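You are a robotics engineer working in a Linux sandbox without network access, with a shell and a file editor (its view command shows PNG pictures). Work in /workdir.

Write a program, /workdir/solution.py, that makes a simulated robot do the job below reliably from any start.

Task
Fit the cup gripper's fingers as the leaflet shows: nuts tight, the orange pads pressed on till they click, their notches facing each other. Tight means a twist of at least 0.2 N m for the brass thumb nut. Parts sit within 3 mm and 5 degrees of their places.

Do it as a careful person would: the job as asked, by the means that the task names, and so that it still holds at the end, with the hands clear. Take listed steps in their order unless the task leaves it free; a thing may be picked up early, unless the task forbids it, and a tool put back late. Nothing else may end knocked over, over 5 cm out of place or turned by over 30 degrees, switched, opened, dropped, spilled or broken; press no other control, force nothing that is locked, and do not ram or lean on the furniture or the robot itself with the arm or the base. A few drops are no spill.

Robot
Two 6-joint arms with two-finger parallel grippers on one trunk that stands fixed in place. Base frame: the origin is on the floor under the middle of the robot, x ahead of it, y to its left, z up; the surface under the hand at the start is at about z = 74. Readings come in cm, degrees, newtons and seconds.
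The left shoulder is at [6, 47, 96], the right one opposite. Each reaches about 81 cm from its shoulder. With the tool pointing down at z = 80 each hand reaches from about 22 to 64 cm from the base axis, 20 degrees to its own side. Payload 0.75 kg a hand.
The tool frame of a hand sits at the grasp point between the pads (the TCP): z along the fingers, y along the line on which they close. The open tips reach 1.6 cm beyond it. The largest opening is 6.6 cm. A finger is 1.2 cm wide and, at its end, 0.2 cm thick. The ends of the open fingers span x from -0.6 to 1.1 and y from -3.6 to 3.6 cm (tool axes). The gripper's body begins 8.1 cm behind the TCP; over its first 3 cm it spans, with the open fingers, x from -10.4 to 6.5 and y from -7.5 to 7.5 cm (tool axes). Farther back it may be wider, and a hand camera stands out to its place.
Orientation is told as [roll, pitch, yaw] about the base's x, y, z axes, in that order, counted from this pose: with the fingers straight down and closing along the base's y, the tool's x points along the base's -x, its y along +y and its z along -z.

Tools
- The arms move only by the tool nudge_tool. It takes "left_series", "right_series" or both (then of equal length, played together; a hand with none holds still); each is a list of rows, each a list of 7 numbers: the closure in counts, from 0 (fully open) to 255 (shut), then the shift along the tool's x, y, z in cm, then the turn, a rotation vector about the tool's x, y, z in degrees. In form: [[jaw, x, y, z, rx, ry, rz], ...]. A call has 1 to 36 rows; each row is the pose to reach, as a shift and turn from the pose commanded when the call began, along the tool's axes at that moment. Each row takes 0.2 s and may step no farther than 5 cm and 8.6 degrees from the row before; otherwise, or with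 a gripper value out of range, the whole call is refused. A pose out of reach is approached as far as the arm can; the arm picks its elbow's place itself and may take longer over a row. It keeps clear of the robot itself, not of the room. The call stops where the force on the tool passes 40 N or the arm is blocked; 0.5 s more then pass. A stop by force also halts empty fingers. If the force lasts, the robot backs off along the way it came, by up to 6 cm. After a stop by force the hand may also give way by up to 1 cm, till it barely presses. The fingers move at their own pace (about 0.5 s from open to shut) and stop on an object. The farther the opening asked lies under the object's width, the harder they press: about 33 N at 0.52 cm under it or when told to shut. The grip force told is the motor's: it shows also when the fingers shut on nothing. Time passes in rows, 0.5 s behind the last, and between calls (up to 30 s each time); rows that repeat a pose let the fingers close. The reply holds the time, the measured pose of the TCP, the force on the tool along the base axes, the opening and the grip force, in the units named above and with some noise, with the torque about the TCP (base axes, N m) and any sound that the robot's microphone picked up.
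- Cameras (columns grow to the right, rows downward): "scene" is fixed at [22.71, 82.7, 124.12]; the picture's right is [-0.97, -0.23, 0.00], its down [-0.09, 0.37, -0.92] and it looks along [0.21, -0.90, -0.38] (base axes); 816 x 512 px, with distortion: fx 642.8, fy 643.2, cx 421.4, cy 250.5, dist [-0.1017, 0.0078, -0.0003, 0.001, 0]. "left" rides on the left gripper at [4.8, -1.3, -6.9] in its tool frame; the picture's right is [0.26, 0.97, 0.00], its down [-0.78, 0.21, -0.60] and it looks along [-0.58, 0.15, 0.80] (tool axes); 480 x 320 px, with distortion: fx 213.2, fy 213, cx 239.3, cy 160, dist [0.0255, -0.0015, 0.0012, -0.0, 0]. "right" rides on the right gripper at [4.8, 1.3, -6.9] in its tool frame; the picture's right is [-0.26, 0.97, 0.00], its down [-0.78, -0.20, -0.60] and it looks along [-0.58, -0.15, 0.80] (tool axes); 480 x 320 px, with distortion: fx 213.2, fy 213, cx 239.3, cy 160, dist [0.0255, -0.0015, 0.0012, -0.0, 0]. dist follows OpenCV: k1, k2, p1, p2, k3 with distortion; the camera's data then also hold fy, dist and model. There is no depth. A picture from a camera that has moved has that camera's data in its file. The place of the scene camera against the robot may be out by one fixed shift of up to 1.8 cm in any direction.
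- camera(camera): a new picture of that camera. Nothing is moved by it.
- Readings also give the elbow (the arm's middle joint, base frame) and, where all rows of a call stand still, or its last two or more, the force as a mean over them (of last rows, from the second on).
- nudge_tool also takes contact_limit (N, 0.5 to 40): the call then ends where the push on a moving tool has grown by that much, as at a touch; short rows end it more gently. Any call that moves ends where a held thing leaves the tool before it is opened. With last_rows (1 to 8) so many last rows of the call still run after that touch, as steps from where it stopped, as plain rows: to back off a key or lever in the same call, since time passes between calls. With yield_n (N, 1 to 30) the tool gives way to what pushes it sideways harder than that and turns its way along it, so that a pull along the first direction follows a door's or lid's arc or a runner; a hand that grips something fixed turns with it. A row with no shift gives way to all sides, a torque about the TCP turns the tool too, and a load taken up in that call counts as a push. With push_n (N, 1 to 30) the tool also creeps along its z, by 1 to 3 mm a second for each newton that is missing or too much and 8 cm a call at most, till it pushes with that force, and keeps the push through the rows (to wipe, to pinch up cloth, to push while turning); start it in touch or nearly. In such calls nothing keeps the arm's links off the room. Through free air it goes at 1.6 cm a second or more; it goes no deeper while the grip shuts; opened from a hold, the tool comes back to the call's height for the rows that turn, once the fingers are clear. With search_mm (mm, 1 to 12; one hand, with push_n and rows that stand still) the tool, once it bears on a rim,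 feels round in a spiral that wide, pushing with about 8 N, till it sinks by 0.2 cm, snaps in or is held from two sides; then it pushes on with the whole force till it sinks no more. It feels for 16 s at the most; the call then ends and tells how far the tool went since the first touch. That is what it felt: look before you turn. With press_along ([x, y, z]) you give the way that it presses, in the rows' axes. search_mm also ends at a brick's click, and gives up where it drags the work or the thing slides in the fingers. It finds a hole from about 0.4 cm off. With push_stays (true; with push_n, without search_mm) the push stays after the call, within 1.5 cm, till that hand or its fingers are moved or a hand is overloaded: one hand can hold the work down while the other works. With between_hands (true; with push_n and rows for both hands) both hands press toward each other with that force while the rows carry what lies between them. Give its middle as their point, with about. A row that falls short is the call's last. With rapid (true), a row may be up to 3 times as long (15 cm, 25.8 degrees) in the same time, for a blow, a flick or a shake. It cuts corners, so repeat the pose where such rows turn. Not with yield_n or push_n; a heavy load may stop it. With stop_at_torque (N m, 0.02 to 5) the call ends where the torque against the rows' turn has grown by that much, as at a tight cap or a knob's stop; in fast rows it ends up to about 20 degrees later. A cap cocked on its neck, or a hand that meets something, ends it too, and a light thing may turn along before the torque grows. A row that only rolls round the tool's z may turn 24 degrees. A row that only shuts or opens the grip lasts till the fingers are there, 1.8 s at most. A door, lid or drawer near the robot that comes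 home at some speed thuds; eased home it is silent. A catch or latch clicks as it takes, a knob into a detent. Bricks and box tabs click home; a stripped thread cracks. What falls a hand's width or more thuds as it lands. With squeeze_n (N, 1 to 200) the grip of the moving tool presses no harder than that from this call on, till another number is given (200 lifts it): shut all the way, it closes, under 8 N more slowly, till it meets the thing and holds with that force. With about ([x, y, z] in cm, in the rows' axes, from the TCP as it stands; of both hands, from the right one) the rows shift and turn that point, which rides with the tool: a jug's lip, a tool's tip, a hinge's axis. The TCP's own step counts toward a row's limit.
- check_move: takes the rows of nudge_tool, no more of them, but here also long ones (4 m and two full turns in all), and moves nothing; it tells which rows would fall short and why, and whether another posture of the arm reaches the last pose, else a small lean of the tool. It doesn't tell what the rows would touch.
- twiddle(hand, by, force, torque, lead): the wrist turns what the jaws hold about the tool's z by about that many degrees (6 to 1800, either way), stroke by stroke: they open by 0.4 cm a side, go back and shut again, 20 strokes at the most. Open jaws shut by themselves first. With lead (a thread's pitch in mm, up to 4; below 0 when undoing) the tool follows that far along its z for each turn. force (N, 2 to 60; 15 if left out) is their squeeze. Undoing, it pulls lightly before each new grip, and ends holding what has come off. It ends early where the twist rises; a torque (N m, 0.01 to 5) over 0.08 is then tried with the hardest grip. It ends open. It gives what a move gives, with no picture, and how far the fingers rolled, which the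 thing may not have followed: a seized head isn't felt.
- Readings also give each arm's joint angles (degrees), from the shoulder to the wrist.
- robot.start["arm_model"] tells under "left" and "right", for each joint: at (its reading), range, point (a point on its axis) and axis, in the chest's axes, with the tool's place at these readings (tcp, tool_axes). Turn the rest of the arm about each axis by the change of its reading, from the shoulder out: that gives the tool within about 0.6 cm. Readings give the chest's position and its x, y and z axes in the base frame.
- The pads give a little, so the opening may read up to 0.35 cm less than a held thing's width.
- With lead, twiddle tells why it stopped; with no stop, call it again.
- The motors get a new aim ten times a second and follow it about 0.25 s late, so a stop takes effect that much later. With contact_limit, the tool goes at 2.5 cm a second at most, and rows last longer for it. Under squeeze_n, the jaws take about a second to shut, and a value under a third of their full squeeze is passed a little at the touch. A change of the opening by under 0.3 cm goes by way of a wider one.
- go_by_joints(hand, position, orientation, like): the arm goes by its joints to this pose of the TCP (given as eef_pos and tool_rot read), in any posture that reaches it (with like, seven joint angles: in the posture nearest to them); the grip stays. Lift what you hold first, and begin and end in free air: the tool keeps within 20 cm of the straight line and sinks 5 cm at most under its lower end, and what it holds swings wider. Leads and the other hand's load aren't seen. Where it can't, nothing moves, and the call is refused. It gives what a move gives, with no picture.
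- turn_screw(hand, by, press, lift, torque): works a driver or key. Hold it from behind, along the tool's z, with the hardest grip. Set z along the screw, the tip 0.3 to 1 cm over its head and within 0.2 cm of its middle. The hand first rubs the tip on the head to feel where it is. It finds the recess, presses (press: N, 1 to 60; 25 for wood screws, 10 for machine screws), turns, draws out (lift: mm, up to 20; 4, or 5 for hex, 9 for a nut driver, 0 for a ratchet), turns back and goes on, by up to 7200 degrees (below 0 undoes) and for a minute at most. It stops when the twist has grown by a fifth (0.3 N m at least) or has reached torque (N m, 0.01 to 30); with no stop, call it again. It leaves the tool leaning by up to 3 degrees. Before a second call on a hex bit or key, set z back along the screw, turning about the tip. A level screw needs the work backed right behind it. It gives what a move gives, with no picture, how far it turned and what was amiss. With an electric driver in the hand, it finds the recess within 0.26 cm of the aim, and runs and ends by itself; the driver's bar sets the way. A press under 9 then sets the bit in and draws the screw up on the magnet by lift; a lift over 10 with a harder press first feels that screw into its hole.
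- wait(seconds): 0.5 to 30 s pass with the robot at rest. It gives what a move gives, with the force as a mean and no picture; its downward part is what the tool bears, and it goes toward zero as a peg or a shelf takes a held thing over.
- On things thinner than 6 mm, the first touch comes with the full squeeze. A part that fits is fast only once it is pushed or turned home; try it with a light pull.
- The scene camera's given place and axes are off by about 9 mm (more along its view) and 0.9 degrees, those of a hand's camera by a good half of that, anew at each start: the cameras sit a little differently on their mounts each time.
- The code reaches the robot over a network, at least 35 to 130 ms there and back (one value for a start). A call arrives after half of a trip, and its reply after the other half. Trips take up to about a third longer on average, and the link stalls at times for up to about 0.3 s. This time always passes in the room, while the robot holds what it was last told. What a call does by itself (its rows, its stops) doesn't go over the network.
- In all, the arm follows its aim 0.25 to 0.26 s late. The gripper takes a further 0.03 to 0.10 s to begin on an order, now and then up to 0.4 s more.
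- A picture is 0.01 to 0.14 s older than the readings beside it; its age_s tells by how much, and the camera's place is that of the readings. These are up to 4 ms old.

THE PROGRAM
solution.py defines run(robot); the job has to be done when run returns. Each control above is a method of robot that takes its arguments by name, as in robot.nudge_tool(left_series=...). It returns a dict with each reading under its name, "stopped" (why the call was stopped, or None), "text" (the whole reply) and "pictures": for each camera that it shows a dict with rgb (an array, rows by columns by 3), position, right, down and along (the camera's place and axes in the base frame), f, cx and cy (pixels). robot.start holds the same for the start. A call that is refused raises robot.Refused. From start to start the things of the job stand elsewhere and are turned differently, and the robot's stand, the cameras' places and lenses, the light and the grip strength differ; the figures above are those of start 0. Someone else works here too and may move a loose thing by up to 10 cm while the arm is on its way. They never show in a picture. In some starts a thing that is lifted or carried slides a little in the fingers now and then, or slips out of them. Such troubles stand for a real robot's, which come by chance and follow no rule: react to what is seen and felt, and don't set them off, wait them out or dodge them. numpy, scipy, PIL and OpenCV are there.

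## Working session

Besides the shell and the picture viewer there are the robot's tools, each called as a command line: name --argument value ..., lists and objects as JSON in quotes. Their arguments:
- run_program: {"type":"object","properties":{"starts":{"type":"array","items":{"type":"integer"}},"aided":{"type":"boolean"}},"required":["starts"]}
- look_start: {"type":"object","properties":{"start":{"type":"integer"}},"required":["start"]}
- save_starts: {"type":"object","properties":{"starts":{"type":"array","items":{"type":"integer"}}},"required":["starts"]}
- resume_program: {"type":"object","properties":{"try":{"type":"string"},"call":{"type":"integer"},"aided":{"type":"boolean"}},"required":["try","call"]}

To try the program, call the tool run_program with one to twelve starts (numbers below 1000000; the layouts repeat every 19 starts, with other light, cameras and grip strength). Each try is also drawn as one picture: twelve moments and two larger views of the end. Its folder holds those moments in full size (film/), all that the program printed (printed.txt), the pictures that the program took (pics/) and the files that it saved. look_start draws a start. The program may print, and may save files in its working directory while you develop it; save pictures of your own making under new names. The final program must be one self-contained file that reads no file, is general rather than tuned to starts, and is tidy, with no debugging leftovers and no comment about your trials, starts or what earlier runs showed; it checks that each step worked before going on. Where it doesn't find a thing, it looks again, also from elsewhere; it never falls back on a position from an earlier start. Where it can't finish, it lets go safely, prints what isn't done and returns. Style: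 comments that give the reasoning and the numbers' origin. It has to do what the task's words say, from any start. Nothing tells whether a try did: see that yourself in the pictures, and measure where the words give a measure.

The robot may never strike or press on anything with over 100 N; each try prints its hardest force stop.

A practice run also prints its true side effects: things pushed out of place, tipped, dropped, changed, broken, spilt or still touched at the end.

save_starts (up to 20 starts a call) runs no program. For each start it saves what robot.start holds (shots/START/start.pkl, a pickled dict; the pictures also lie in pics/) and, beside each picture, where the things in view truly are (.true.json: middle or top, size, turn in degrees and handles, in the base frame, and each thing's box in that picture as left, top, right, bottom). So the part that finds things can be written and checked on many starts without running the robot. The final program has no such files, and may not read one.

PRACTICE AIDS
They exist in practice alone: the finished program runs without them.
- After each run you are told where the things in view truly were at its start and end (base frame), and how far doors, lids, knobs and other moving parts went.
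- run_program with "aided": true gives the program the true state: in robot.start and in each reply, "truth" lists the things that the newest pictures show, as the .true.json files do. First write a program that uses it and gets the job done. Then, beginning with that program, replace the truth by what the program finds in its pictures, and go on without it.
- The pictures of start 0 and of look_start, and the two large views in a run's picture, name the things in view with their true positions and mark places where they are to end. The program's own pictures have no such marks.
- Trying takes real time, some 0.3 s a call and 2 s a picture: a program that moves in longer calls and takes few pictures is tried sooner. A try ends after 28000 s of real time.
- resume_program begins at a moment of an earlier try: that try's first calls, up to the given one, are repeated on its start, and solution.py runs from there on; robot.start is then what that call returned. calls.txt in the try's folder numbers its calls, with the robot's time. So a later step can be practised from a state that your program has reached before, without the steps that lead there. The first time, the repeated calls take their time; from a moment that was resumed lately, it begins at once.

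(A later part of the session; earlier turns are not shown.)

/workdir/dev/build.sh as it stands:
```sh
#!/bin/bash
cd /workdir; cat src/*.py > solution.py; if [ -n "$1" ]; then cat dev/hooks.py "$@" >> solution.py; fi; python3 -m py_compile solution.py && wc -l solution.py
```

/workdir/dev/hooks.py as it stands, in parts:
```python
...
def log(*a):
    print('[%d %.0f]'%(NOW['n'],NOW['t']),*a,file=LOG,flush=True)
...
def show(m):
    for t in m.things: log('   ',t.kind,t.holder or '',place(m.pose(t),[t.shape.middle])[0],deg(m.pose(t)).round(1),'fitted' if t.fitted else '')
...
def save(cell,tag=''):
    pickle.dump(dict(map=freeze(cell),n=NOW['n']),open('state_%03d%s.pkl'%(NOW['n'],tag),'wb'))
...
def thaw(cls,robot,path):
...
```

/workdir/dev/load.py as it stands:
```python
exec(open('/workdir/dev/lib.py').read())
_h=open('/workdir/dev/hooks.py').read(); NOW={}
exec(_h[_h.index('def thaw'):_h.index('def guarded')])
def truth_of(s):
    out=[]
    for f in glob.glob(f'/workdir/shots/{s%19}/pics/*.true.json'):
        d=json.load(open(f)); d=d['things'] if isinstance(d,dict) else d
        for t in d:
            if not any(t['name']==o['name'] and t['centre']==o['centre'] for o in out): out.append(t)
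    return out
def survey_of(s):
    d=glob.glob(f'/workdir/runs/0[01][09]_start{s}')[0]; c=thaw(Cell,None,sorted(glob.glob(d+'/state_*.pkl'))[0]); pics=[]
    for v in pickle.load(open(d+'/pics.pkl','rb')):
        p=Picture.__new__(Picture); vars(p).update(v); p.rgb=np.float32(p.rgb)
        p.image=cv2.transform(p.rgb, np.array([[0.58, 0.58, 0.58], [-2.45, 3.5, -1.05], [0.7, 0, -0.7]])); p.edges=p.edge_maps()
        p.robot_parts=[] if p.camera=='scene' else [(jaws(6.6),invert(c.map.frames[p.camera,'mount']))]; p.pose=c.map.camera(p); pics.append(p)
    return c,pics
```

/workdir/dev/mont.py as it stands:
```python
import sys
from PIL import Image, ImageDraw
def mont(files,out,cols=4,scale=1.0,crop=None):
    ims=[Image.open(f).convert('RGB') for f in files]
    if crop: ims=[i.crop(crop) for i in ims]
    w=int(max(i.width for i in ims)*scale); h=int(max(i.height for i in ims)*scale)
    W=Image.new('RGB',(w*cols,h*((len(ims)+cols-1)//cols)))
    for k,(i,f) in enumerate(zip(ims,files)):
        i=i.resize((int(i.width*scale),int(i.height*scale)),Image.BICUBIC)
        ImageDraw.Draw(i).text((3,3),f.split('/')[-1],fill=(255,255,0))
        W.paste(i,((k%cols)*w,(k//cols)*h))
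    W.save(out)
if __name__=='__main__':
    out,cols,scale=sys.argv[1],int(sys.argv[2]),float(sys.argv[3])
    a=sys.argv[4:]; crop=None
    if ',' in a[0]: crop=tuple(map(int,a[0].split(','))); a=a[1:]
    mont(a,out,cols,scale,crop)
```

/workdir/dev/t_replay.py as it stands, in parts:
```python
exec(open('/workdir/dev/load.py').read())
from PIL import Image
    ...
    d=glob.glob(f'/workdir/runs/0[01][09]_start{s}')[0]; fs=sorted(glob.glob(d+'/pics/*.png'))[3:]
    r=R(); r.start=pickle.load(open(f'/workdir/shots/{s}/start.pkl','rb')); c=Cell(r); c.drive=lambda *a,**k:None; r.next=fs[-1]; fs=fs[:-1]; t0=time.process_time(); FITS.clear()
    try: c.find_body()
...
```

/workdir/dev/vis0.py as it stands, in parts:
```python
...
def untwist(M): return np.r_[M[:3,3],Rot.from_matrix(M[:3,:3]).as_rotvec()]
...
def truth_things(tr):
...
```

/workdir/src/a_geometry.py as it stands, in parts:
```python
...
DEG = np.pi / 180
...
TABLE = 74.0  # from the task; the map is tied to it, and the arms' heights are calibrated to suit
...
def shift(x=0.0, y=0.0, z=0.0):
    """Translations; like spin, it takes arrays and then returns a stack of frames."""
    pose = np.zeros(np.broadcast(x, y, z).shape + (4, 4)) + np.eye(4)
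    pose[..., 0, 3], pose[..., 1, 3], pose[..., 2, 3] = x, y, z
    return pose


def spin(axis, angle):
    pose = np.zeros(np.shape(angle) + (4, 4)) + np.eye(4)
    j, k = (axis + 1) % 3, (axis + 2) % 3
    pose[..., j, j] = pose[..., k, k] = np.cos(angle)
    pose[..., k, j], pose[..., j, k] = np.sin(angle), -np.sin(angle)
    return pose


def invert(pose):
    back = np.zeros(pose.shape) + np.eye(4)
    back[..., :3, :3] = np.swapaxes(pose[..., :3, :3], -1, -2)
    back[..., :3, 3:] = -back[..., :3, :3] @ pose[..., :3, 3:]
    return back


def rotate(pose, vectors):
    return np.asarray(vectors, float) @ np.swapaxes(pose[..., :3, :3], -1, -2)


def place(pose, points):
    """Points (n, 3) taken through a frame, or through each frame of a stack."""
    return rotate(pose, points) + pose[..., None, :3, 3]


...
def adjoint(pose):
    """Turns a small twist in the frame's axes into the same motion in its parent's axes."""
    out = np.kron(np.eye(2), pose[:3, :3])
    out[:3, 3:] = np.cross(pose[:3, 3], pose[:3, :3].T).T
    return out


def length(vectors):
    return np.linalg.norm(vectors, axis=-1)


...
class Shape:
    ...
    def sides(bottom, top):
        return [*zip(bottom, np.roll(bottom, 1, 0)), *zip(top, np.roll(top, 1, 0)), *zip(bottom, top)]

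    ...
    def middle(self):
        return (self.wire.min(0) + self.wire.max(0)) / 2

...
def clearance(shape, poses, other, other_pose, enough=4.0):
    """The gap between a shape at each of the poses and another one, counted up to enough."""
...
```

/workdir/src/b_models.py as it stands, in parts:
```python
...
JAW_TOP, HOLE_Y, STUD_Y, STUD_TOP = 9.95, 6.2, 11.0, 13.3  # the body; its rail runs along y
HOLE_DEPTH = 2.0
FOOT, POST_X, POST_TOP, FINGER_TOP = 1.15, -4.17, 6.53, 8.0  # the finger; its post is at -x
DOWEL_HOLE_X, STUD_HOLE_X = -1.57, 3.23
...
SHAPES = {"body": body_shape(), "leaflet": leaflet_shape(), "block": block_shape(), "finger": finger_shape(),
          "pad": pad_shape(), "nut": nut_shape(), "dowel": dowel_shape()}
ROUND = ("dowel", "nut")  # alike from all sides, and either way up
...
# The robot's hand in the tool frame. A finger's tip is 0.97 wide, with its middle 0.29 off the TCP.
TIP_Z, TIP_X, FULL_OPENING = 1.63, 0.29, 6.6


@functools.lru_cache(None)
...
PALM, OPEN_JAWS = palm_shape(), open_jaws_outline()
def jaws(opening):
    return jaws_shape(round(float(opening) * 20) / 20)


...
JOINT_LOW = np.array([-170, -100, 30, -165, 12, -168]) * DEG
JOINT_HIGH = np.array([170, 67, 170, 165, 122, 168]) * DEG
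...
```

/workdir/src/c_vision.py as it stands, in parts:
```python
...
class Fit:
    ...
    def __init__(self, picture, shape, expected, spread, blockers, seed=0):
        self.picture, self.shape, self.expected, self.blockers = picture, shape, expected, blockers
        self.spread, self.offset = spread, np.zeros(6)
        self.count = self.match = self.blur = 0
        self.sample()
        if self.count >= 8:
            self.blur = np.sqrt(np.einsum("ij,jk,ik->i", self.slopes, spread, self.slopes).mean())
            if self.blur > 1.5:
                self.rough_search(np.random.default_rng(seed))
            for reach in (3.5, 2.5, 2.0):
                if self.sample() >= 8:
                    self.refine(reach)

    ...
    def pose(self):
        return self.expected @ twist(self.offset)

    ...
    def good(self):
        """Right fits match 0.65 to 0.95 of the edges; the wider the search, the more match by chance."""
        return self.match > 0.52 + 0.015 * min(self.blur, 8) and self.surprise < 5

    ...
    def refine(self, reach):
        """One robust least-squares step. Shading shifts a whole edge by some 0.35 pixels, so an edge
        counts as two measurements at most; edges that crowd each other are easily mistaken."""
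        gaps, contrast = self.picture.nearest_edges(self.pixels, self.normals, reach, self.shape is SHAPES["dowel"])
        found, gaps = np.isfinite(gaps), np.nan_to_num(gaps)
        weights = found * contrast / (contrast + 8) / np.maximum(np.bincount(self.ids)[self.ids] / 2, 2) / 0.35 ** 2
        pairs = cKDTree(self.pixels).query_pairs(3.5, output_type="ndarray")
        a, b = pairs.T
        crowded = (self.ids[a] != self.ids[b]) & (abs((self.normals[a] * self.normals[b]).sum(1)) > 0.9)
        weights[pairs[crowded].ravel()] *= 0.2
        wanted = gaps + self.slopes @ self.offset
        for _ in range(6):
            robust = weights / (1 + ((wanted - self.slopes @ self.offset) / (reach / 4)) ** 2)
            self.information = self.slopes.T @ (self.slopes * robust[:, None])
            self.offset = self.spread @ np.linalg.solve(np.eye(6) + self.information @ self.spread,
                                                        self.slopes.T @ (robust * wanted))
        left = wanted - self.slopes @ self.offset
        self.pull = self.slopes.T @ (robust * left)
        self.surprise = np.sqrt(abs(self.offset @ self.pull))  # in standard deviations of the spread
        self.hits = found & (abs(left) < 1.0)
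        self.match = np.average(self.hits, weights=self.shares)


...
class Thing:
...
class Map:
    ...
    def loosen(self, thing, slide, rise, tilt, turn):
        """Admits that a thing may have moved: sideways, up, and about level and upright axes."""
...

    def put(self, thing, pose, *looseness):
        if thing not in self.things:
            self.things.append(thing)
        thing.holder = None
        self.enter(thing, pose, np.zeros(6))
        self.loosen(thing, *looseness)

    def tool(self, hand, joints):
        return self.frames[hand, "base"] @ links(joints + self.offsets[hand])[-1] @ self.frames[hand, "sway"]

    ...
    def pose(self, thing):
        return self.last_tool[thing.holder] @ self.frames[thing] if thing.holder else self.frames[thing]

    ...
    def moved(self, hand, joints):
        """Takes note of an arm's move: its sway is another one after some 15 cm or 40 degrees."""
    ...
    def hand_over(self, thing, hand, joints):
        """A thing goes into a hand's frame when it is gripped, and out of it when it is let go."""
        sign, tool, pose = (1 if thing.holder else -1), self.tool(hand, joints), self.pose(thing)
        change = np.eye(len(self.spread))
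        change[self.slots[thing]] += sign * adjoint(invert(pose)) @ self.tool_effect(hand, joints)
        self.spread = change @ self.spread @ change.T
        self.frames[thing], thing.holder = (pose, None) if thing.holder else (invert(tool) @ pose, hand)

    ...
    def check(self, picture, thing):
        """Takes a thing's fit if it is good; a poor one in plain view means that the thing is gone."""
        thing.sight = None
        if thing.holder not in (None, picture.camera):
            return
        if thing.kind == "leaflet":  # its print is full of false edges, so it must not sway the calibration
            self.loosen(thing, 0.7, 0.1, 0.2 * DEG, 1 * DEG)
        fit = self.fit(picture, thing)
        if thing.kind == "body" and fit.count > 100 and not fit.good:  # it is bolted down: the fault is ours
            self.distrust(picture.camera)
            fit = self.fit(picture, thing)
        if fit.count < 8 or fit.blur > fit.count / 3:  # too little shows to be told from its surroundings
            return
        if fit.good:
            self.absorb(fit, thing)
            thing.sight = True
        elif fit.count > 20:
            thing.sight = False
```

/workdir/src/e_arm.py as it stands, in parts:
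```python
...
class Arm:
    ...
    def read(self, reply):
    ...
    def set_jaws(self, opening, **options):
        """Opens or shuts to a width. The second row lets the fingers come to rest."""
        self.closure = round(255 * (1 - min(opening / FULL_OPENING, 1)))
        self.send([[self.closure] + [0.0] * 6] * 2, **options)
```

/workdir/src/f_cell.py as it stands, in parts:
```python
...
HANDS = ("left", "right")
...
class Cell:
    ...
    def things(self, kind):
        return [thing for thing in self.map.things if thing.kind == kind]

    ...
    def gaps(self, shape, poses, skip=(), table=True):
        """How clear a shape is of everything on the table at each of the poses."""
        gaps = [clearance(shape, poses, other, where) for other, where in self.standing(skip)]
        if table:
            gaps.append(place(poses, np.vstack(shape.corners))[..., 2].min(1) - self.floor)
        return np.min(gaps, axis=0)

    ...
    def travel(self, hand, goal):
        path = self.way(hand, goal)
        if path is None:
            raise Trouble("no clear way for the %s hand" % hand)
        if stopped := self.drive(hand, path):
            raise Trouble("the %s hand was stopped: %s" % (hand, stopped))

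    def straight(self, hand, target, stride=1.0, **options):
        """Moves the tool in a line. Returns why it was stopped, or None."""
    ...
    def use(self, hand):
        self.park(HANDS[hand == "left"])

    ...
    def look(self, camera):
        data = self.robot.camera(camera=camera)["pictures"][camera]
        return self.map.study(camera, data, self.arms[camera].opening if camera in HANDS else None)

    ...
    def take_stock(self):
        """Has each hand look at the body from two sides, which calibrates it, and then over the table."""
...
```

```bash
cd /workdir && cat > src/g_grips.py <<'E'
# ------------------------------------------------------------------------------- choosing grips

PAD_Z = 1.0  # the middle of what the fingertips hold, along the tool

# Where each kind can be pinched: the point, the axis along which the jaws close, and the width.
PINCHES = {"dowel": [((0, 0, 3.6), Y, 1.2)],
           "nut": [((0, 0, 1.0), Y, 2.62)],
           "pad": [((0.2, 0, 1.8), Y, 3.4), ((0.5, 0, 1.5), Z, 3.0)],
           "finger": [((POST_X, 0, 5.3), X, 1.36), ((POST_X, 0, 5.3), Y, 3.2), ((0.8, 0, 0.85), Y, 3.2)]}


@functools.lru_cache(None)
def grips(kind):
    """Tool poses in the thing's frame, from all round each pinch and with the camera on either side,
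    and their widths. The fingers must stay clear of the thing but for their tips."""
    tools, widths = [], []
    for point, axis, width in PINCHES[kind]:
        frame = shift(*point) @ {X: spin(Z, np.pi / 2), Y: np.eye(4), Z: spin(X, np.pi / 2)}[axis]
        angles, rolls = np.meshgrid(np.arange(0, 360, 7.5) * DEG, (0, np.pi))
        poses = frame @ spin(Y, angles.ravel()) @ spin(Z, rolls.ravel()) @ shift(-TIP_X, 0, -PAD_Z)
        clear = np.minimum(clearance(jaws(width + 1), poses, SHAPES[kind], np.eye(4)) - 0.3,
                           clearance(PALM, poses, SHAPES[kind], np.eye(4)) - 0.8)
        tools += list(poses[clear > 0])
        widths += [width] * (clear > 0).sum()
    return np.array(tools), np.array(widths)


def twins(kind, pose):
    """The poses that come to the same. For a round thing, one of them has its y level."""
    if kind not in ROUND:
        return pose[None]
    level = pose @ spin(Z, np.arctan2(pose[2, 1], pose[2, 0]))
    height = 2 * SHAPES[kind].middle[2]
    turned = level @ spin(Z, np.arange(0, 360, 15) * DEG)
    return np.vstack([turned, turned @ shift(z=height) @ spin(Y, np.pi)])


def seat(kind, side):
    """A part's place on the body's jaw at +y (side 1) or -y, as the leaflet shows it."""
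    finger = spin(Z, side * np.pi / 2) @ shift(HOLE_Y - DOWEL_HOLE_X, 0, JAW_TOP)
    return finger @ {"dowel": shift(DOWEL_HOLE_X, 0, -HOLE_DEPTH), "finger": np.eye(4),
                     "nut": shift(STUD_HOLE_X, 0, FOOT), "pad": shift(POST_X, 0, POST_TOP)}[kind]


class Planner:
    def __init__(self, cell):
        self.cell, self.map = cell, cell.map

    def effort(self, hand, tools):
        """How awkward the tool poses are for an arm; infinite out of its reach."""
        joints = self.map.joints(hand, tools)
        spare = np.minimum(joints - JOINT_LOW, JOINT_HIGH - joints).min(-1)
        lean = np.arccos(-tools[..., 2, 2].clip(-1, 1))
        view = np.arccos(-(tools @ self.map.frames[hand, "mount"])[..., 2, 2].clip(-1, 1))
        cost = (np.maximum(1 - spare / (20 * DEG), 0) + (lean / (45 * DEG)) ** 2
                + (np.maximum(view - 45 * DEG, 0) / (30 * DEG)) ** 2 + 0.1 * abs(joints[..., 5]))
        return np.where((spare > 0) & (lean < 65 * DEG), cost, np.inf)

    def options(self, hand, thing, poses, rise, wanted=True):
        """For each grip on a thing, the least cost of having it at one of the poses, and that tool pose.
        The hand has to be clear there with its jaws ajar, and in reach up to rise above."""
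        holds, widths = grips(thing.kind)
        tools = poses[None] @ holds[:, None]
        costs = np.maximum(self.effort(hand, tools), self.effort(hand, shift(z=rise) @ tools))
        costs[(abs(tools[..., 2, 1]) > 0.12) | ~np.reshape(wanted, (-1, 1))] = np.inf  # the jaws close level
        for width in set(widths):
            live = np.isfinite(costs) & (widths == width)[:, None]
            if live.any():
                tips = self.cell.gaps(jaws(width + 1.2), tools[live], [thing])
                rest = self.cell.gaps(PALM, tools[live], [thing])
                costs[live] += np.where((tips > 0.1) & (rest > 0.5), np.maximum(0.6 - tips, 0) + np.maximum(2 - rest, 0), np.inf)
        best = np.arange(len(holds)), costs.argmin(1)
        return costs[best], tools[best]
E
cat > dev/t_plan.py <<'E'
exec(open('/workdir/dev/load.py').read())
def truth_cell(s):
    r=type('R',(),{})(); r.start=pickle.load(open(f'/workdir/shots/{s}/start.pkl','rb')); c=Cell(r); c.floor=TABLE
    for k,M in truth_things(truth_of(s)):
        if k=='leaflet' and abs(M[1,3])>40: continue
        c.map.put(Thing(k),M,.1,0,0,0)
    c.body=c.things('body')[0]
    if not c.things('leaflet'): c2=thaw(Cell,None,sorted(glob.glob(glob.glob(f'/workdir/runs/0[01][09]_start{s}')[0]+'/state_*.pkl'))[0]); c.map.put(Thing('leaflet'),c2.map.pose(c2.things('leaflet')[0]),.1,0,0,0)
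    return c
def tell(T): return 'lean%.0f%s'%(np.degrees(np.arccos(-T[2,2].clip(-1,1))),'^' if T[2,0]>0.05 else 'v')
if __name__=='__main__':
  for s in map(int,sys.argv[1:]):
    c=truth_cell(s); P=Planner(c); out=[]; t0=time.time()
    for kind in('dowel','finger','nut','pad'):
        todo=c.things(kind); sides=[1,-1]
        while todo:
            best=(np.inf,)
            for h in HANDS:
                ends={sd:P.options(h,todo[0],twins(kind,c.map.pose(c.body)@seat(kind,sd)),4) for sd in sides}
                for t in todo:
                    for sd,(c2,T2) in ends.items():
                        c1,T1=P.options(h,t,twins(kind,c.map.pose(t)),4,np.isfinite(c2)); g=(c1+c2).argmin()
                        if c1[g]+c2[g]<best[0]: best=(c1[g]+c2[g],h,t,sd,g,T1[g],T2[g])
            if len(best)==1: t,sd=todo[0],sides[0]; out.append(kind[0].upper()+' NONE')
            else: co,h,t,sd,g,T1,T2=best; out.append('%s:%s%+d %.1f w%.1f %s'%(kind[0],h[0],sd,co,grips(kind)[1][g],tell(T2)[4:]))
            todo.remove(t); sides.remove(sd); c.map.put(t,c.map.pose(c.body)@seat(kind,sd),.1,0,0,0)
    print(s,' | '.join(out),'%.0fs'%(time.time()-t0),flush=True)
E
export OMP_NUM_THREADS=1 OPENBLAS_NUM_THREADS=1; (python3 dev/t_plan.py $(seq 0 9) > /tmp/a.txt 2>&1 & python3 dev/t_plan.py $(seq 10 18) > /tmp/b.txt 2>&1; wait); cat /tmp/a.txt /tmp/b.txt
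```

```text
0 d:l+1 0.6 w1.2 15v | d:r-1 1.9 w1.2 23v | f:r-1 1.0 w3.2 22^ | f:l+1 1.7 w1.4 30^ | n:r-1 0.7 w2.6 7v | n:r+1 6.9 w2.6 45v | P NONE | P NONE 21s
1 d:l+1 0.0 w1.2 0v | d:r-1 1.6 w1.2 30^ | f:l-1 0.2 w3.2 8v | F NONE | n:l+1 1.2 w2.6 7v | n:l-1 2.5 w2.6 15^ | p:l+1 0.2 w3.4 0v | p:r-1 4.0 w3.4 45^ 35s
2 d:r-1 0.1 w1.2 7v | D NONE | f:r-1 0.5 w1.4 15^ | F NONE | n:r-1 0.5 w2.6 0v | n:l+1 1.0 w2.6 7v | p:l+1 1.7 w3.4 22^ | p:r-1 2.4 w3.4 22^ 34s
3 d:r-1 0.5 w1.2 15v | d:l+1 0.6 w1.2 15v | f:r-1 0.9 w3.2 22^ | f:r+1 2.1 w3.2 38^ | n:r-1 0.7 w2.6 7v | n:l+1 1.8 w2.6 15v | p:r-1 1.7 w3.4 22v | p:l+1 4.2 w3.4 45^ 21s
4 d:l+1 0.2 w1.2 0v | d:l-1 1.3 w1.2 22v | f:l-1 1.8 w1.4 30^ | F NONE | n:l+1 0.5 w2.6 0v | n:r-1 1.9 w2.6 22v | p:l+1 1.3 w3.4 7^ | P NONE 19s
5 d:r-1 0.6 w1.2 15v | d:r+1 1.5 w1.2 22v | f:r-1 0.5 w1.4 15v | F NONE | n:r-1 0.8 w2.6 7v | n:r+1 2.9 w2.6 30^ | p:r-1 1.0 w3.4 22^ | P NONE 18s
6 d:l+1 0.9 w1.2 22^ | d:l-1 2.3 w1.2 38^ | f:l+1 1.5 w1.4 30^ | f:r-1 2.9 w1.4 45^ | n:r-1 1.7 w2.6 22^ | n:l+1 3.4 w2.6 38^ | p:l+1 5.8 w3.4 38v | p:r-1 8.8 w3.4 52v 14s
7 d:l+1 0.8 w1.2 15v | d:l-1 2.3 w1.2 38^ | f:l+1 1.8 w1.4 30^ | F NONE | n:r-1 1.7 w2.6 22^ | n:l+1 3.5 w2.6 38^ | p:r-1 9.0 w3.4 52v | P NONE 16s
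8 d:l+1 1.5 w1.2 22v | d:r-1 1.5 w1.2 30^ | f:l+1 1.4 w1.4 30^ | f:l-1 3.5 w1.4 52^ | n:r-1 1.7 w2.6 22^ | N NONE | p:l+1 3.2 w3.4 38^ | P NONE 11s
9 d:r-1 0.3 w1.2 15v | d:l+1 0.7 w1.2 22^ | f:r-1 1.0 w1.4 23^ | F NONE | n:r-1 0.7 w2.6 7v | n:l+1 2.9 w2.6 30^ | p:r-1 1.6 w3.4 30^ | p:l+1 1.7 w3.4 38^ 23s
10 d:l+1 1.3 w1.2 22^ | d:r-1 3.1 w1.2 30^ | f:r-1 0.7 w3.2 15v | f:r+1 1.3 w3.2 30^ | n:r-1 0.5 w2.6 0v | n:r+1 2.8 w2.6 38^ | p:r-1 1.0 w3.4 15^ | P NONE 21s
11 d:r-1 1.7 w1.2 22^ | D NONE | f:r-1 0.2 w1.4 8v | f:r+1 2.2 w3.2 8^ | n:r-1 0.5 w2.6 0v | n:r+1 2.8 w2.6 38^ | p:r-1 0.3 w3.4 7^ | P NONE 22s
12 d:l+1 0.0 w1.2 0v | D NONE | f:l+1 0.4 w1.4 7^ | f:r-1 0.8 w3.2 22^ | n:l+1 0.5 w2.6 0v | n:r-1 0.6 w2.6 0v | p:r-1 1.6 w3.4 22^ | P NONE 26s
13 d:l+1 0.2 w1.2 8v | d:l-1 2.0 w1.2 30^ | f:r-1 0.5 w1.4 15^ | f:l+1 0.9 w3.2 22^ | n:l+1 0.5 w2.6 0v | n:r-1 0.5 w2.6 0v | p:l+1 0.8 w3.4 22^ | p:r-1 1.2 w3.4 15v 30s
14 d:r-1 0.3 w1.2 15v | d:l+1 2.1 w1.2 30^ | f:r-1 0.9 w1.4 23^ | f:r+1 2.2 w1.4 38^ | n:r-1 0.7 w2.6 7v | n:l+1 2.3 w2.6 30^ | p:r-1 1.6 w3.4 30^ | P NONE 17s
15 d:l+1 0.8 w1.2 22^ | d:r-1 0.8 w1.2 15^ | f:r-1 1.0 w3.2 22^ | f:l+1 1.6 w1.4 30^ | n:r-1 0.8 w2.6 7v | n:r+1 7.0 w2.6 45v | p:l+1 2.0 w3.4 30^ | P NONE 26s
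16 d:l+1 0.8 w1.2 22^ | d:l-1 2.2 w1.2 38^ | f:l+1 1.9 w1.4 30^ | F NONE | n:r-1 1.7 w2.6 22^ | N NONE | p:l+1 2.3 w3.4 38^ | P NONE 12s
17 d:l+1 0.8 w1.2 22^ | d:r-1 1.3 w1.2 23^ | f:r-1 0.3 w3.2 0v | f:l+1 1.4 w3.2 15^ | n:r-1 0.6 w2.6 0v | n:l+1 1.0 w2.6 8v | p:r-1 0.8 w3.4 22^ | p:l+1 2.0 w3.4 30^ 30s
18 d:l+1 0.9 w1.2 15v | d:r-1 1.6 w1.2 30^ | f:l+1 2.3 w3.2 15v | f:r-1 4.6 w1.4 45^ | n:r-1 1.7 w2.6 22^ | N NONE | p:l+1 5.5 w3.4 38v | p:r-1 8.8 w3.4 52v 11s
```

```bash
cd /workdir && python3 - <<'E'
p='src/c_vision.py'; s=open(p).read()
s=s.replace('''    def put(self, thing, pose''','''    def loosen_held(self, thing, slide, swing):
        """Admits that a thing may have slid between the fingertips, or swung about the pinch."""
        axes = adjoint(invert(self.frames[thing]) @ shift(TIP_X, 0, PAD_Z))
        if thing.kind in ROUND:
            axes[5] = 0
        slot = self.slots[thing]
        self.spread[slot, slot] += axes @ np.diag(np.square([slide, slide / 3, slide, swing / 3, swing, swing / 3])) @ axes.T

    def put(self, thing, pose''')
open(p,'w').write(s)
p='src/g_grips.py'; s=open(p).read()
s=s.replace('''PAD_Z = 1.0  # the middle of what the fingertips hold, along the tool

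''','')
open(p,'w').write(s)
p='src/b_models.py'; s=open(p).read()
s=s.replace('''TIP_Z, TIP_X, FULL_OPENING = 1.63, 0.29, 6.6
''','''TIP_Z, TIP_X, FULL_OPENING = 1.63, 0.29, 6.6
PAD_Z = 1.0  # the middle of what the fingertips hold, along the tool
''')
open(p,'w').write(s)
E
cat > dev/xlib.py <<'E'
def rel(c,t,goal): 
    d=untwist(invert(goal)@c.map.pose(t)); return np.r_[rotate(goal,d[:3]),rotate(goal,d[3:])/DEG]
def trueof(c,t):
    nm={'dowel':'steel dowel','finger':'gripper finger','nut':'brass thumb nut','pad':'finger pad'}[t.kind]; mid=place(c.map.pose(t),[t.shape.middle])[0]
    L=[x for x in NOW['truth'] or [] if x['name']==nm]
    if L: x=min(L,key=lambda x:length(mid-x['centre'])); log('    est',t.kind,mid,'true',x['centre'],x['yaw'],x['tilt'])
def choose(c,kind,sides,hands=HANDS,width=None,only=None):
    P=Planner(c); best=(np.inf,)
    for h in hands:
        for t in [t for t in c.things(kind) if not t.fitted]:
            for sd in sides:
                c2,T2=P.options(h,t,twins(kind,c.map.pose(c.body)@seat(kind,sd)),4)
                if width: c2[grips(kind)[1]!=width]=np.inf
                if only is not None: c2[~only]=np.inf
                c1,T1=P.options(h,t,twins(kind,c.map.pose(t)),4,np.isfinite(c2)); g=(c1+c2).argmin()
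                if c1[g]+c2[g]<best[0]: best=(c1[g]+c2[g],h,t,sd,g,T1[g],T2[g])
    co,h,t,sd,g,T1,T2=best; log('plan',kind,h,sd,'cost',co,'lean',np.degrees(np.arccos(-T2[2,2])),'cam up',T2[2,0],'hold',place(grips(kind)[0][g],[(TIP_X,0,PAD_Z)]))
    c.map.frames[t]=c.map.frames[t]  # unchanged
    return h,t,sd,grips(kind)[1][g],T1,T2@invert(grips(kind)[0][g])@(invert(T1@invert(grips(kind)[0][g]))@c.map.pose(t))
def pick(c,h,t,w,T1,**sq):
    hold=invert(c.map.pose(t))@T1; A=c.arms[h]; aim=lambda back:c.map.pose(t)@hold@shift(z=-back)
    c.use(h); c.travel(h,c.map.joints(h,aim(7))); c.map.loosen(t,.1,.02,.1*DEG,1*DEG); c.look(h); assert t.sight
    c.straight(h,aim(3)); c.look(h); A.set_jaws(w+1.4); c.straight(h,aim(0)); c.look(h); log('at grip',untwist(invert(aim(0))@c.tool(h))*[1,1,1,57,57,57])
    A.set_jaws(0,**sq); c.map.moved(h,A.joints); c.map.hand_over(t,h,A.joints); c.map.loosen_held(t,.15,3*DEG); f0=c.map.frames[t]
    c.straight(h,shift(z=4)@c.tool(h)); c.look(h); log('in hand',untwist(c.map.frames[t]@invert(f0))*[1,1,1,57,57,57],t.sight); trueof(c,t)
def bring(c,h,t,goal,heights):
    gb=invert(c.map.pose(c.body))@goal; G=lambda:c.map.pose(c.body)@gb
    aim=lambda up:shift(z=up)@G()@invert(c.map.frames[t])
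    c.travel(h,c.map.joints(h,aim(heights[0])))
    for up in heights[1:]+[None]:
        c.map.loosen_held(t,.02,.3*DEG); c.look(h); log('off',rel(c,t,G()),t.sight); trueof(c,t)
        if up is not None: c.straight(h,aim(up),stride=.5)
    return G,aim
E
cat > dev/x1.py <<'E'
@guarded
def run(robot):
    c=Cell(robot); c.take_stock(); show(c.map); save(c)
    h,t,sd,w,T1,goal=choose(c,'dowel',(1,-1)); pick(c,h,t,w,T1)
    G,aim=bring(c,h,t,goal,[6,3,2.4,2.4]); save(c); log('SAVED')
    for up in(1.6,1.2,.6,0,-.5):
        c.straight(h,aim(up),stride=.2,free=False); log('want',up,'off',rel(c,t,G()))
    c.map.loosen_held(t,.1,1*DEG); c.look(h); log('off',rel(c,t,G())); trueof(c,t)
    c.arms[h].set_jaws(3); c.map.moved(h,c.arms[h].joints); c.map.hand_over(t,h,c.arms[h].joints); c.map.loosen(t,.05,.4,1*DEG,0)
    c.straight(h,c.tool(h)@shift(z=-5)); c.look(h); log('off',rel(c,t,G())); trueof(c,t); save(c)
E
dev/build.sh dev/xlib.py dev/x1.py
```

```text
1329 solution.py
```

run_program --starts '[13,6]' --aided true

```text
start 13: the program ran to its end; ended at 99 s after 34 calls; force stops 0; side effects: none; picture: runs/011_start13/film.png
truly, at the start (base frame, cm): steel dowel middle [54.0, 15.4, 76.2], turned 136.0 degrees; gripper finger middle [40.6, -33.0, 78.0], turned 147.0 degrees; steel dowel middle [26.0, 7.0, 76.2], turned -50.0 degrees; gripper finger middle [34.8, 9.3, 78.0], turned -156.0 degrees; brass thumb nut middle [34.5, -20.9, 74.8], turned -19.0 degrees; finger pad middle [35.6, -13.1, 75.5], turned -124.0 degrees; brass thumb nut middle [24.4, 11.8, 74.8], turned 88.0 degrees; finger pad middle [30.6, 25.3, 75.5], turned 7.0 degrees; dowel block middle [41.8, 19.5, 75.1], turned -90.0 degrees; leaflet middle [67.7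, -12.7, 87.3], turned -95.0 degrees
truly, at the end (base frame, cm): steel dowel middle [54.0, 15.4, 76.2], turned 136.0 degrees; gripper finger middle [40.6, -33.0, 78.0], turned 147.0 degrees; steel dowel middle [26.0, 7.0, 76.2], turned -50.0 degrees; gripper finger middle [34.8, 9.3, 78.0], turned -156.0 degrees; brass thumb nut middle [34.5, -20.9, 74.8], turned -19.0 degrees; finger pad middle [35.6, -13.1, 75.5], turned -124.0 degrees; brass thumb nut middle [24.4, 11.8, 74.8], turned 88.0 degrees; finger pad middle [30.6, 25.3, 75.5], turned 7.0 degrees; dowel block middle [41.8, 19.5, 75.1], turned -90.0 degrees; red coupler middle [44.4, 51.5, 74.9], turned 0.0 degrees
 ~~~~^^^^^^^^^^^^
  File "solution.py", line 1308, in pick
    c.use(h); c.travel(h,c.map.joints(h,aim(7))); c.map.loosen(t,.1,.02,.1*DEG,1*DEG); c.look(h); assert t.sight
                                                                                                         ^^^^^^^
AssertionError

start 6: the program ran to its end; ended at 120 s after 57 calls; force stops 0; side effects: none; picture: runs/011_start6/film.png
truly, at the start (base frame, cm): steel dowel middle [41.2, 20.1, 76.2], turned -120.0 degrees; gripper finger middle [36.8, -19.1, 78.0], turned -118.0 degrees; steel dowel middle [62.2, 30.9, 76.2], turned 44.0 degrees; gripper finger middle [39.4, 11.5, 78.0], turned -38.0 degrees; brass thumb nut middle [55.8, 17.9, 74.8], turned 15.0 degrees; finger pad middle [44.8, -6.2, 75.5], turned -113.0 degrees; brass thumb nut middle [48.8, -28.0, 74.8], turned 163.0 degrees; finger pad middle [41.5, 32.3, 75.5], turned -45.0 degrees; dowel block middle [51.8, 24.5, 75.1], turned -90.0 degrees
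truly, at the end (base frame, cm): steel dowel middle [55.3, 9.2, 84.6], turned 134.0 degrees; gripper finger middle [36.8, -19.1, 78.0], turned -118.0 degrees; steel dowel middle [62.2, 30.9, 76.2], turned 44.0 degrees; gripper finger middle [39.4, 11.5, 78.0], turned -38.0 degrees; brass thumb nut middle [55.8, 17.9, 74.8], turned 15.0 degrees; finger pad middle [44.8, -6.2, 75.5], turned -113.0 degrees; brass thumb nut middle [48.8, -28.0, 74.8], turned 163.0 degrees; finger pad middle [41.5, 32.3, 75.5], turned -45.0 degrees; dowel block middle [51.8, 24.5, 75.1], turned -90.0 degrees; leaflet middle [76.4, 11.7, 87.3], turned -96.0 degrees; scrap tray middle [51.3, -53.0, 75.6], turned -90.0 degrees
```

```bash
cd /workdir && sed -n '/  body /,$p' runs/011_start6/log.txt | cut -c1-220; echo; sed -n '/  body /,$p' runs/011_start13/log.txt | cut -c1-220 | head -20; python3 dev/mont.py /tmp/p.png 3 0.6 $(ls runs/011_start6/fit_*.jpg | tail -10) $(ls runs/011_start13/fit_*.jpg | tail -1)
```

```text
[29 52]     body  [55.15  2.92 80.65] [ 0.   0.  -0.4] 
[29 52]     leaflet  [74.46 11.83 87.53] [ 0.  -0.1 -6.2] 
[29 52]     block  [51.82 24.52 75.1 ] [  0.    0.  179.9] 
[29 52]     finger  [39.29 11.58 78.  ] [  0.    0.  -36.8] 
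[29 52]     finger  [ 36.39 -19.15  78.  ] [   0.     0.  -118.5] 
[29 52]     pad  [44.51 -6.26 75.5 ] [   0.     0.  -112.7] 
[29 52]     pad  [41.62 32.4  75.5 ] [  0.   0. -46.] 
[29 52]     nut  [55.77 17.83 74.8 ] [0. 0. 0.] 
[29 52]     nut  [ 48.53 -28.29  74.8 ] [0. 0. 0.] 
[29 52]     dowel  [62.2  30.92 76.2 ] [0. 0. 0.] 
[29 52]     dowel  [41.18 20.13 76.2 ] [0. 0. 0.] 
[29 52] plan dowel left 1 cost 0.8690040888843162 lean 22.50000000000027 cam up 0.3826834323650889 hold [[0.  0.  3.6]]
[30 86]    nudge r 15  [37.06, -47.13, 114.87] F [4.3, -0.2, 2.1] M [0.02, -0.02, 0.05] w 6.6 0.1
[31 89]    nudge l 15  [41.81, 16.94, 85.17] F [-5.4, 5.0, -0.7] M [-0.07, -0.05, 0.06] w 6.62 0.0
[32 89]   pic left bo:141/0.66/0.9/0.8 bl:159/0.91/6.9/2.0 fi:123/0.92/4.8/0.7 do:29/0.62/5.6/0.2
[33 92]    nudge l 5  [41.54, 18.28, 81.25] F [0.4, -0.6, 2.4] M [0.02, 0.06, -0.04] w 6.62 0.1
[34 92]   pic left bo:64/1.00/0.6/1.4 bl:168/0.91/0.7/1.8 fi:130/0.97/0.5/1.2 do:34/0.61/0.9/0.1
[35 94]    nudge l 2  [41.54, 18.33, 81.12] F [-0.7, -0.2, 2.4] M [0.01, 0.08, -0.03] w 2.61 0.1
[36 95]    nudge l 3  [41.27, 19.44, 78.32] F [1.2, -0.7, 1.5] M [0.02, 0.08, -0.01] w 2.61 0.0
[37 95]   pic left bl:146/0.99/0.8/1.3 fi:38/1.00/0.5/1.2 do:45/0.60/0.7/0.7
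[37 95] at grip [ 0.    0.11  0.08  0.07 -0.41 -0.15]
[38 96]    nudge l 2  [41.28, 19.44, 78.27] F [0.6, -0.5, 4.2] M [-0.02, 0.03, -0.06] w 1.05 32.6
[39 98]    nudge l 5  [41.29, 19.55, 82.15] F [0.1, 0.6, -3.3] M [-0.02, -0.11, 0.01] w 1.05 32.8
[40 98]   pic left bo:18/1.00/0.6/0.1 bl:175/0.85/0.6/0.8 do:26/0.76/3.7/0.7
[40 98] in hand [ 0.08  0.02 -0.   -0.14 -0.   -0.06] True
[40 98]     est dowel [41.13 20.22 80.09] true [41.3, 20.2, 80.1] -120.0 0
[41 103]    nudge l 21  [54.68, 9.31, 92.63] F [1.1, -1.5, 0.7] M [-0.01, 0.05, 0.04] w 1.05 32.9
[42 103]   pic left bo:368/0.96/0.9/3.2 le:42/1.00/16.6/0.2 bl:106/0.92/0.5/3.5 nu:21/0.73/2.4/0.6 do:26/0.33/0.9/0.4
[42 103] off [ 0.2  -0.19  6.56 -0.59 -0.84 -0.58] False
[42 103]     est dowel [55.33  8.99 90.71] true [55.4, 9.0, 90.6] 134.0 1
[43 106]    nudge l 8  [54.3, 9.54, 88.62] F [0.7, -0.3, 0.9] M [0.03, 0.05, -0.02] w 1.05 32.1
[44 106]   pic left bo:401/0.96/0.7/3.2 le:26/1.00/22.1/0.2 bl:119/0.95/0.4/2.2 do:27/0.77/1.0/0.4
[44 106] off [-0.21  0.12  2.54  0.15  0.47  0.04] True
[44 106]     est dowel [54.98  9.28 86.69] true [55.0, 9.2, 86.6] 135.0 1
[45 108]    nudge l 1  [54.37, 9.42, 88.61] F [6.9, -4.6, -0.9] M [0.12, 0.04, -0.05] w 1.05 33.2
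[46 108]   pic left bo:399/0.97/0.3/4.1 le:26/1.00/23.6/0.2 bl:115/0.97/0.2/1.0 do:26/0.63/0.8/0.4
[46 108] off [-0.15 -0.04  2.53 -0.26  0.41  0.04] True
[46 108]     est dowel [55.04  9.14 86.68] true [55.1, 9.1, 86.6] 135.0 0
[47 109]    nudge l 1  [54.38, 9.44, 88.41] F [8.6, -7.0, -0.4] M [0.04, 0.05, -0.08] w 1.05 32.5
[48 109]   pic left bo:398/0.95/0.3/2.2 le:26/1.00/25.5/0.2 bl:93/1.00/0.2/0.6 do:27/0.69/0.7/0.3
[48 109] off [-0.15 -0.05  2.34 -0.34  0.43  0.08] True
[48 109]     est dowel [55.04  9.14 86.49] true [55.1, 9.1, 86.4] 135.0 0
[48 109] SAVED
[49 111]    nudge l 4  [54.5, 9.5, 87.61] F [1.6, 0.4, 2.4] M [0.03, 0.01, -0.07] w 1.05 32.9
[49 111] want 1.6 off [0.14 0.02 1.57 0.06 0.05 0.26]
[50 112]    nudge l 2  [54.47, 9.54, 87.24] F [9.1, -6.0, -1.6] M [0.03, -0.02, -0.01] w 1.05 33.0
[50 112] want 1.2 off [ 0.14  0.05  1.21  0.01 -0.53  0.05]
[51 114]    nudge l 4  [54.49, 9.52, 86.63] F [3.1, -0.7, 2.5] M [0.0, 0.04, 0.01] w 1.05 32.9
[51 114] want 0.6 off [ 0.16  0.03  0.6   0.02 -0.54 -0.12]
[52 115]    nudge l 4  [54.58, 9.5, 86.51] F [0.2, 1.0, 7.5] M [0.1, -0.06, -0.02] w 1.05 32.9
[52 115] want 0 off [ 0.27 -0.01  0.49 -0.24 -0.91 -0.1 ]
[53 117]    nudge l 5  [54.59, 9.49, 86.51] F [-5.6, 6.8, 8.9] M [0.15, 0.0, -0.05] w 1.05 33.0
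[53 117] want -0.5 off [ 0.29 -0.02  0.49 -0.22 -1.06  0.05]
[54 117]   pic left bo:390/0.92/0.6/0.7 le:22/1.00/29.0/0.2 bl:78/0.93/0.3/0.2 do:22/0.64/2.5/0.2
[54 117] off [ 0.15  0.    0.47 -0.26 -0.87  0.04]
[54 117]     est dowel [55.29  9.19 84.62] true [55.3, 9.2, 84.6] 134.0 1
[55 118]    nudge l 2  [54.37, 9.43, 85.57] F [-0.1, 0.4, 3.2] M [-0.01, 0.03, -0.02] w 3.06 0.1
[56 120]    nudge l 5  [52.27, 9.33, 89.94] F [7.4, -6.7, -0.7] M [-0.01, -0.06, -0.05] w 3.04 0.2
[57 120]   pic left bo:471/0.92/0.7/3.3 le:22/1.00/26.9/0.2 bl:104/0.96/0.3/1.3 fi:74/0.90/0.3/1.3 do:26/0.55/1.7/2.1
[57 120] off [ 0.07 -0.06  0.12  0.06  0.99  0.17]
[57 120]     est dowel [55.27  9.12 84.27] true [55.3, 9.2, 84.6] 134.0 0
[57 120] real 149 s cpu 84 s

[32 64]     body  [45.92 -2.34 80.65] [   0.    0. -180.] 
[32 64]     leaflet  [ 66.44 -12.7   87.56] [ 0.   0.1 -4.7] 
[32 64]     block  [42.48 19.25 75.1 ] [   0.     0.  -179.8] 
[32 64]     finger  [35.35  8.94 78.  ] [   0.    0. -157.] 
[32 64]     finger  [ 41.31 -33.39  78.  ] [  0.    0.  147.6] 
[32 64]     pad  [ 36.21 -13.41  75.5 ] [   0.     0.  -123.5] 
[32 64]     pad  [31.15 25.05 75.5 ] [0.  0.  8.4] 
[32 64]     nut  [ 35.19 -21.38  74.8 ] [0. 0. 0.] 
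[32 64]     nut  [25.11 11.53 74.8 ] [0. 0. 0.] 
[32 64]     dowel  [54.8  15.01 76.2 ] [0. 0. 0.] 
[32 64]     dowel  [26.67  6.64 76.2 ] [0. 0. 0.] 
[32 64] plan dowel right 1 cost 0.323059005936629 lean 7.5000000000006946 cam up -0.1305261922200511 hold [[0.  0.  3.6]]
[33 99]    nudge r 22  [26.5, 5.92, 86.04] F [0.0, -1.8, 1.0] M [-0.05, 0.07, 0.08] w 6.59 0.1
[34 99]   pic right bo:110/0.88/1.4/1.4 bl:76/0.91/2.9/0.7 fi:108/0.88/4.5/0.4 pa:59/0.95/2.3/0.6 nu:55/0.77/3.6/0.4 do:36/0.49/4.8/0.4
[34 99] Traceback (most recent call last):
  File "solution.py", line 1283, in run
    try: fn(Spy(robot))
         ~~^^^^^^^^^^^^
  File "solution.py", line 1323, in run
    h,t,sd,w,T1,goal=choose(c,'dowel',(1,-1)); pick(c,h,t,w,T1)
```

View /tmp/p.png

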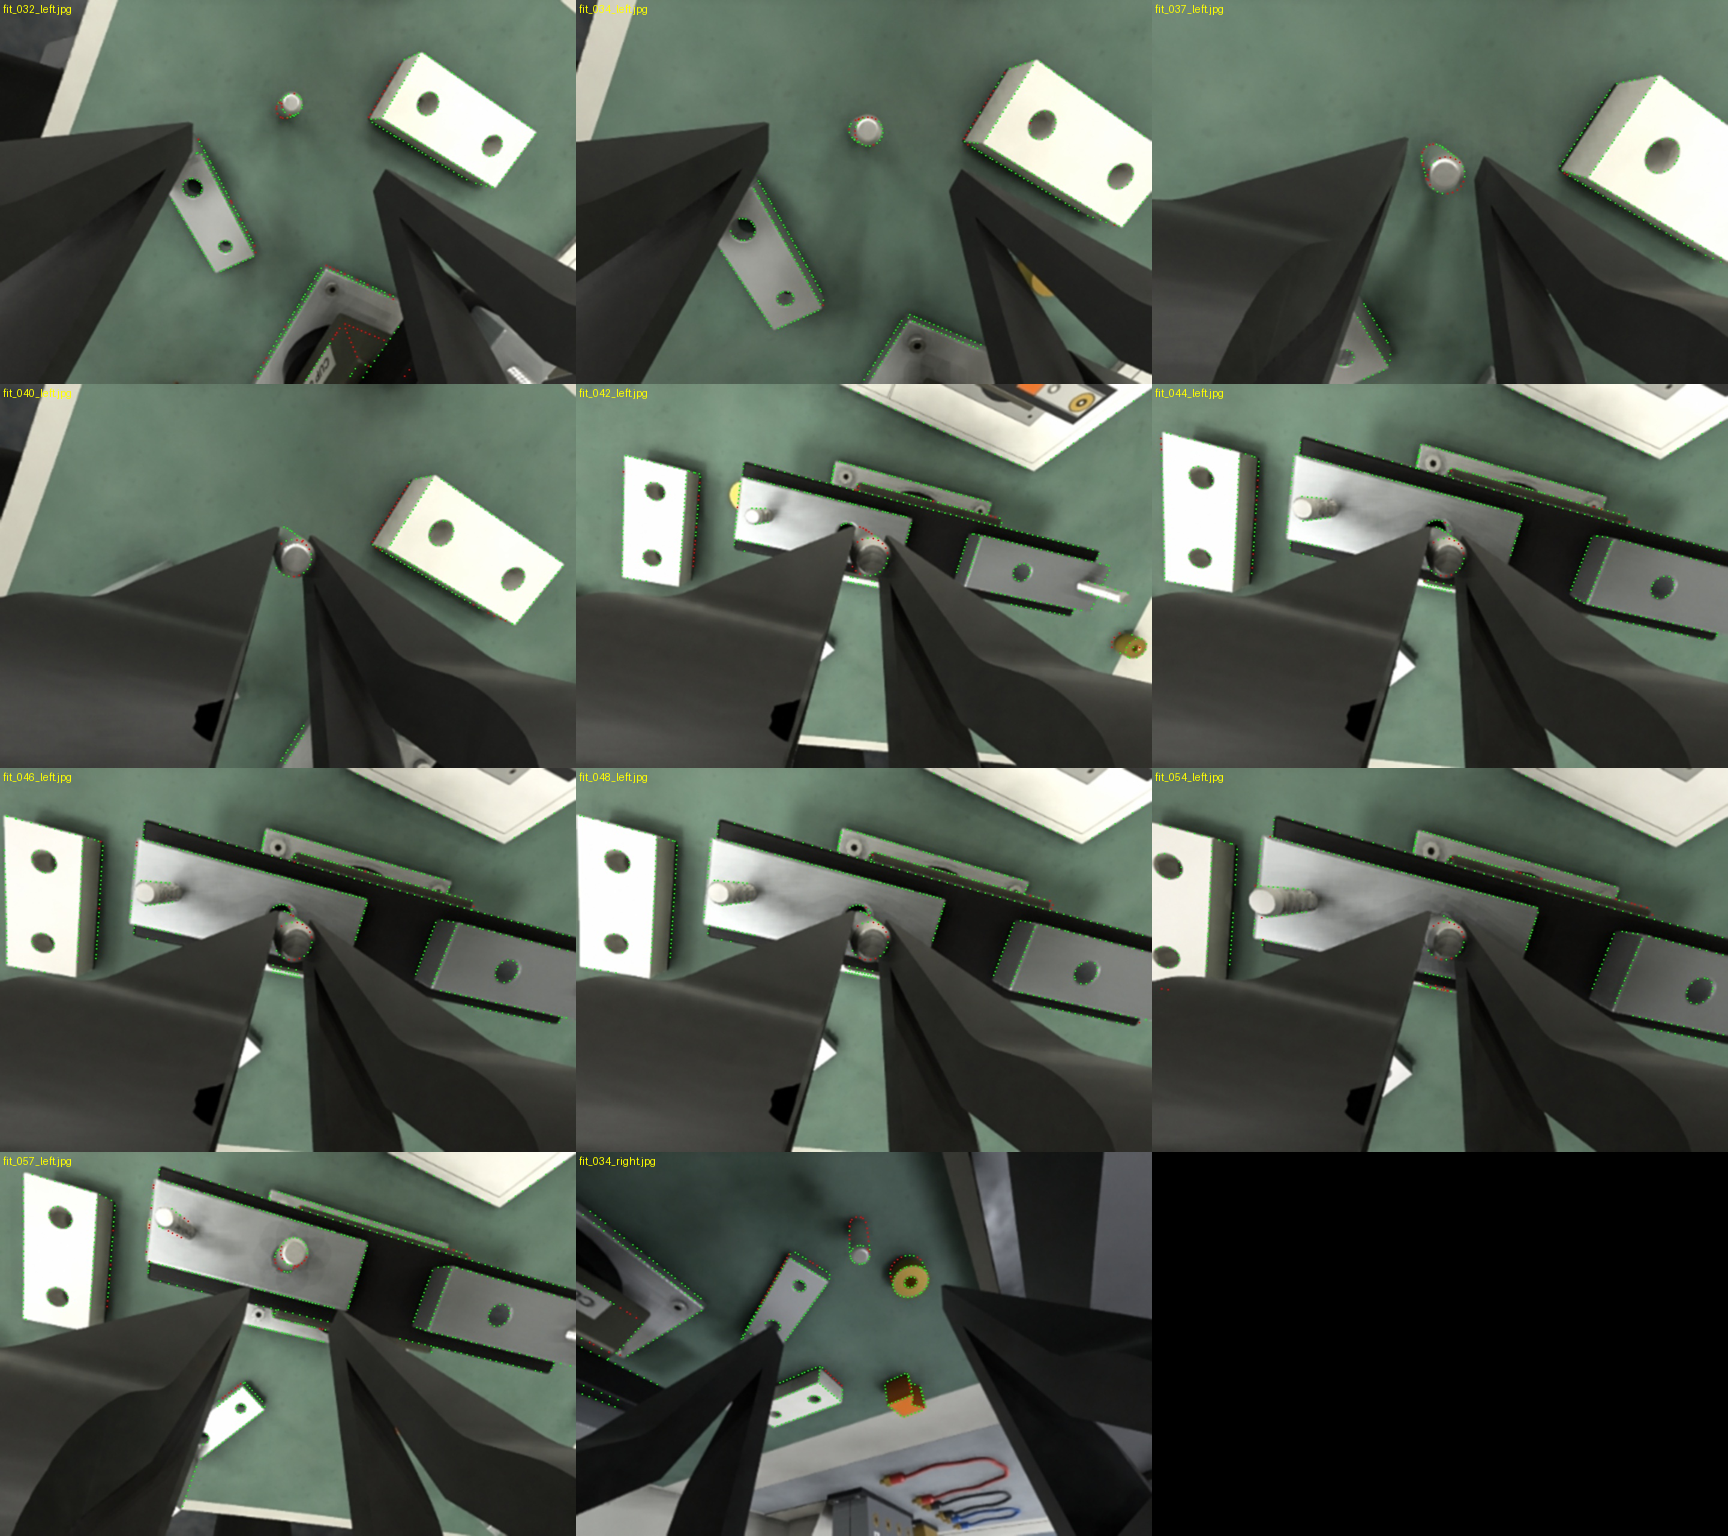

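```bash
cd /workdir && python3 - <<'E'
p='src/c_vision.py'; s=open(p).read()
s=s.replace('''        if thing.kind == "leaflet":  # its print is full of false edges, so it must not sway the calibration
            self.loosen(thing, 0.7, 0.1, 0.2 * DEG, 1 * DEG)
''','')
s=s.replace('''            thing.sight = True
''','''            thing.sight = True
            if thing.kind == "leaflet":  # its print is full of false edges, so it must not sway the calibration
                self.loosen(thing, 0.7, 0.1, 0.2 * DEG, 1 * DEG)
''')
s=s.replace('''        """Right fits match 0.65 to 0.95 of the edges; the wider the search, the more match by chance."""
        return self.match > 0.52 + 0.015 * min(self.blur, 8) and self.surprise < 5''','''        """Right fits match 0.65 to 0.95 of the edges, and less on a dowel, whose sides mirror the mat.
        The wider the search, the more edges match by chance."""
        return self.match > (0.33 if self.shiny else 0.52) + 0.015 * min(self.blur, 8) and self.surprise < 5''')
s=s.replace("        self.spread, self.offset = spread, np.zeros(6)\n","        self.spread, self.offset, self.shiny = spread, np.zeros(6), shape is SHAPES[\"dowel\"]\n")
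s=s.replace('reach, self.shape is SHAPES["dowel"])','reach, self.shiny)')
open(p,'w').write(s)
E
sed -i 's/^HOLE_DEPTH = 2.0/HOLE_DEPTH = 1.55/' src/b_models.py
cat >> dev/xlib.py <<'E'
def letgo(c,h,t,w,G,back=5):
    A=c.arms[h]; c.straight(h,c.tool(h)@shift(),free=False) if 0 else None
    A.set_jaws(w+1.4); c.map.moved(h,A.joints); c.map.hand_over(t,h,A.joints); c.map.loosen(t,.05,.3,1*DEG,1*DEG); t.fitted=True
    c.straight(h,shift(z=2)@c.tool(h)@shift(z=-back)); A.set_jaws(6.6); c.look(h); log('after',rel(c,t,G()),t.sight); trueof(c,t)
def down(c,h,t,G,aim,ups):
    for up in ups:
        c.straight(h,aim(up),stride=.2,free=False); log('want',up,'off',rel(c,t,G()))
    c.map.loosen_held(t,.1,1*DEG); c.look(h); log('off',rel(c,t,G())); trueof(c,t)
E
cat > dev/x1.py <<'E'
@guarded
def run(robot):
    c=Cell(robot); c.take_stock(); show(c.map); save(c)
    for sd in(1,-1):
        h,t,sd,w,T1,goal=choose(c,'dowel',(sd,)); pick(c,h,t,w,T1)
        G,aim=bring(c,h,t,goal,[5,2.5,1.9,1.9]); save(c); log('SAVED')
        down(c,h,t,G,aim,(1.0,0.1)); letgo(c,h,t,w,G); save(c); log('SAVED')
    h,t,sd,w,T1,goal=choose(c,'finger',(1,-1)); pick(c,h,t,w,T1)
    G,aim=bring(c,h,t,goal,[6.5,4.2,3.7,3.7]); save(c); log('SAVED')
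    down(c,h,t,G,aim,(3.0,2.4,1.5,.7,0)); letgo(c,h,t,w,G); save(c); log('SAVED')
E
dev/build.sh dev/xlib.py dev/x1.py
```

```text
1338 solution.py
```

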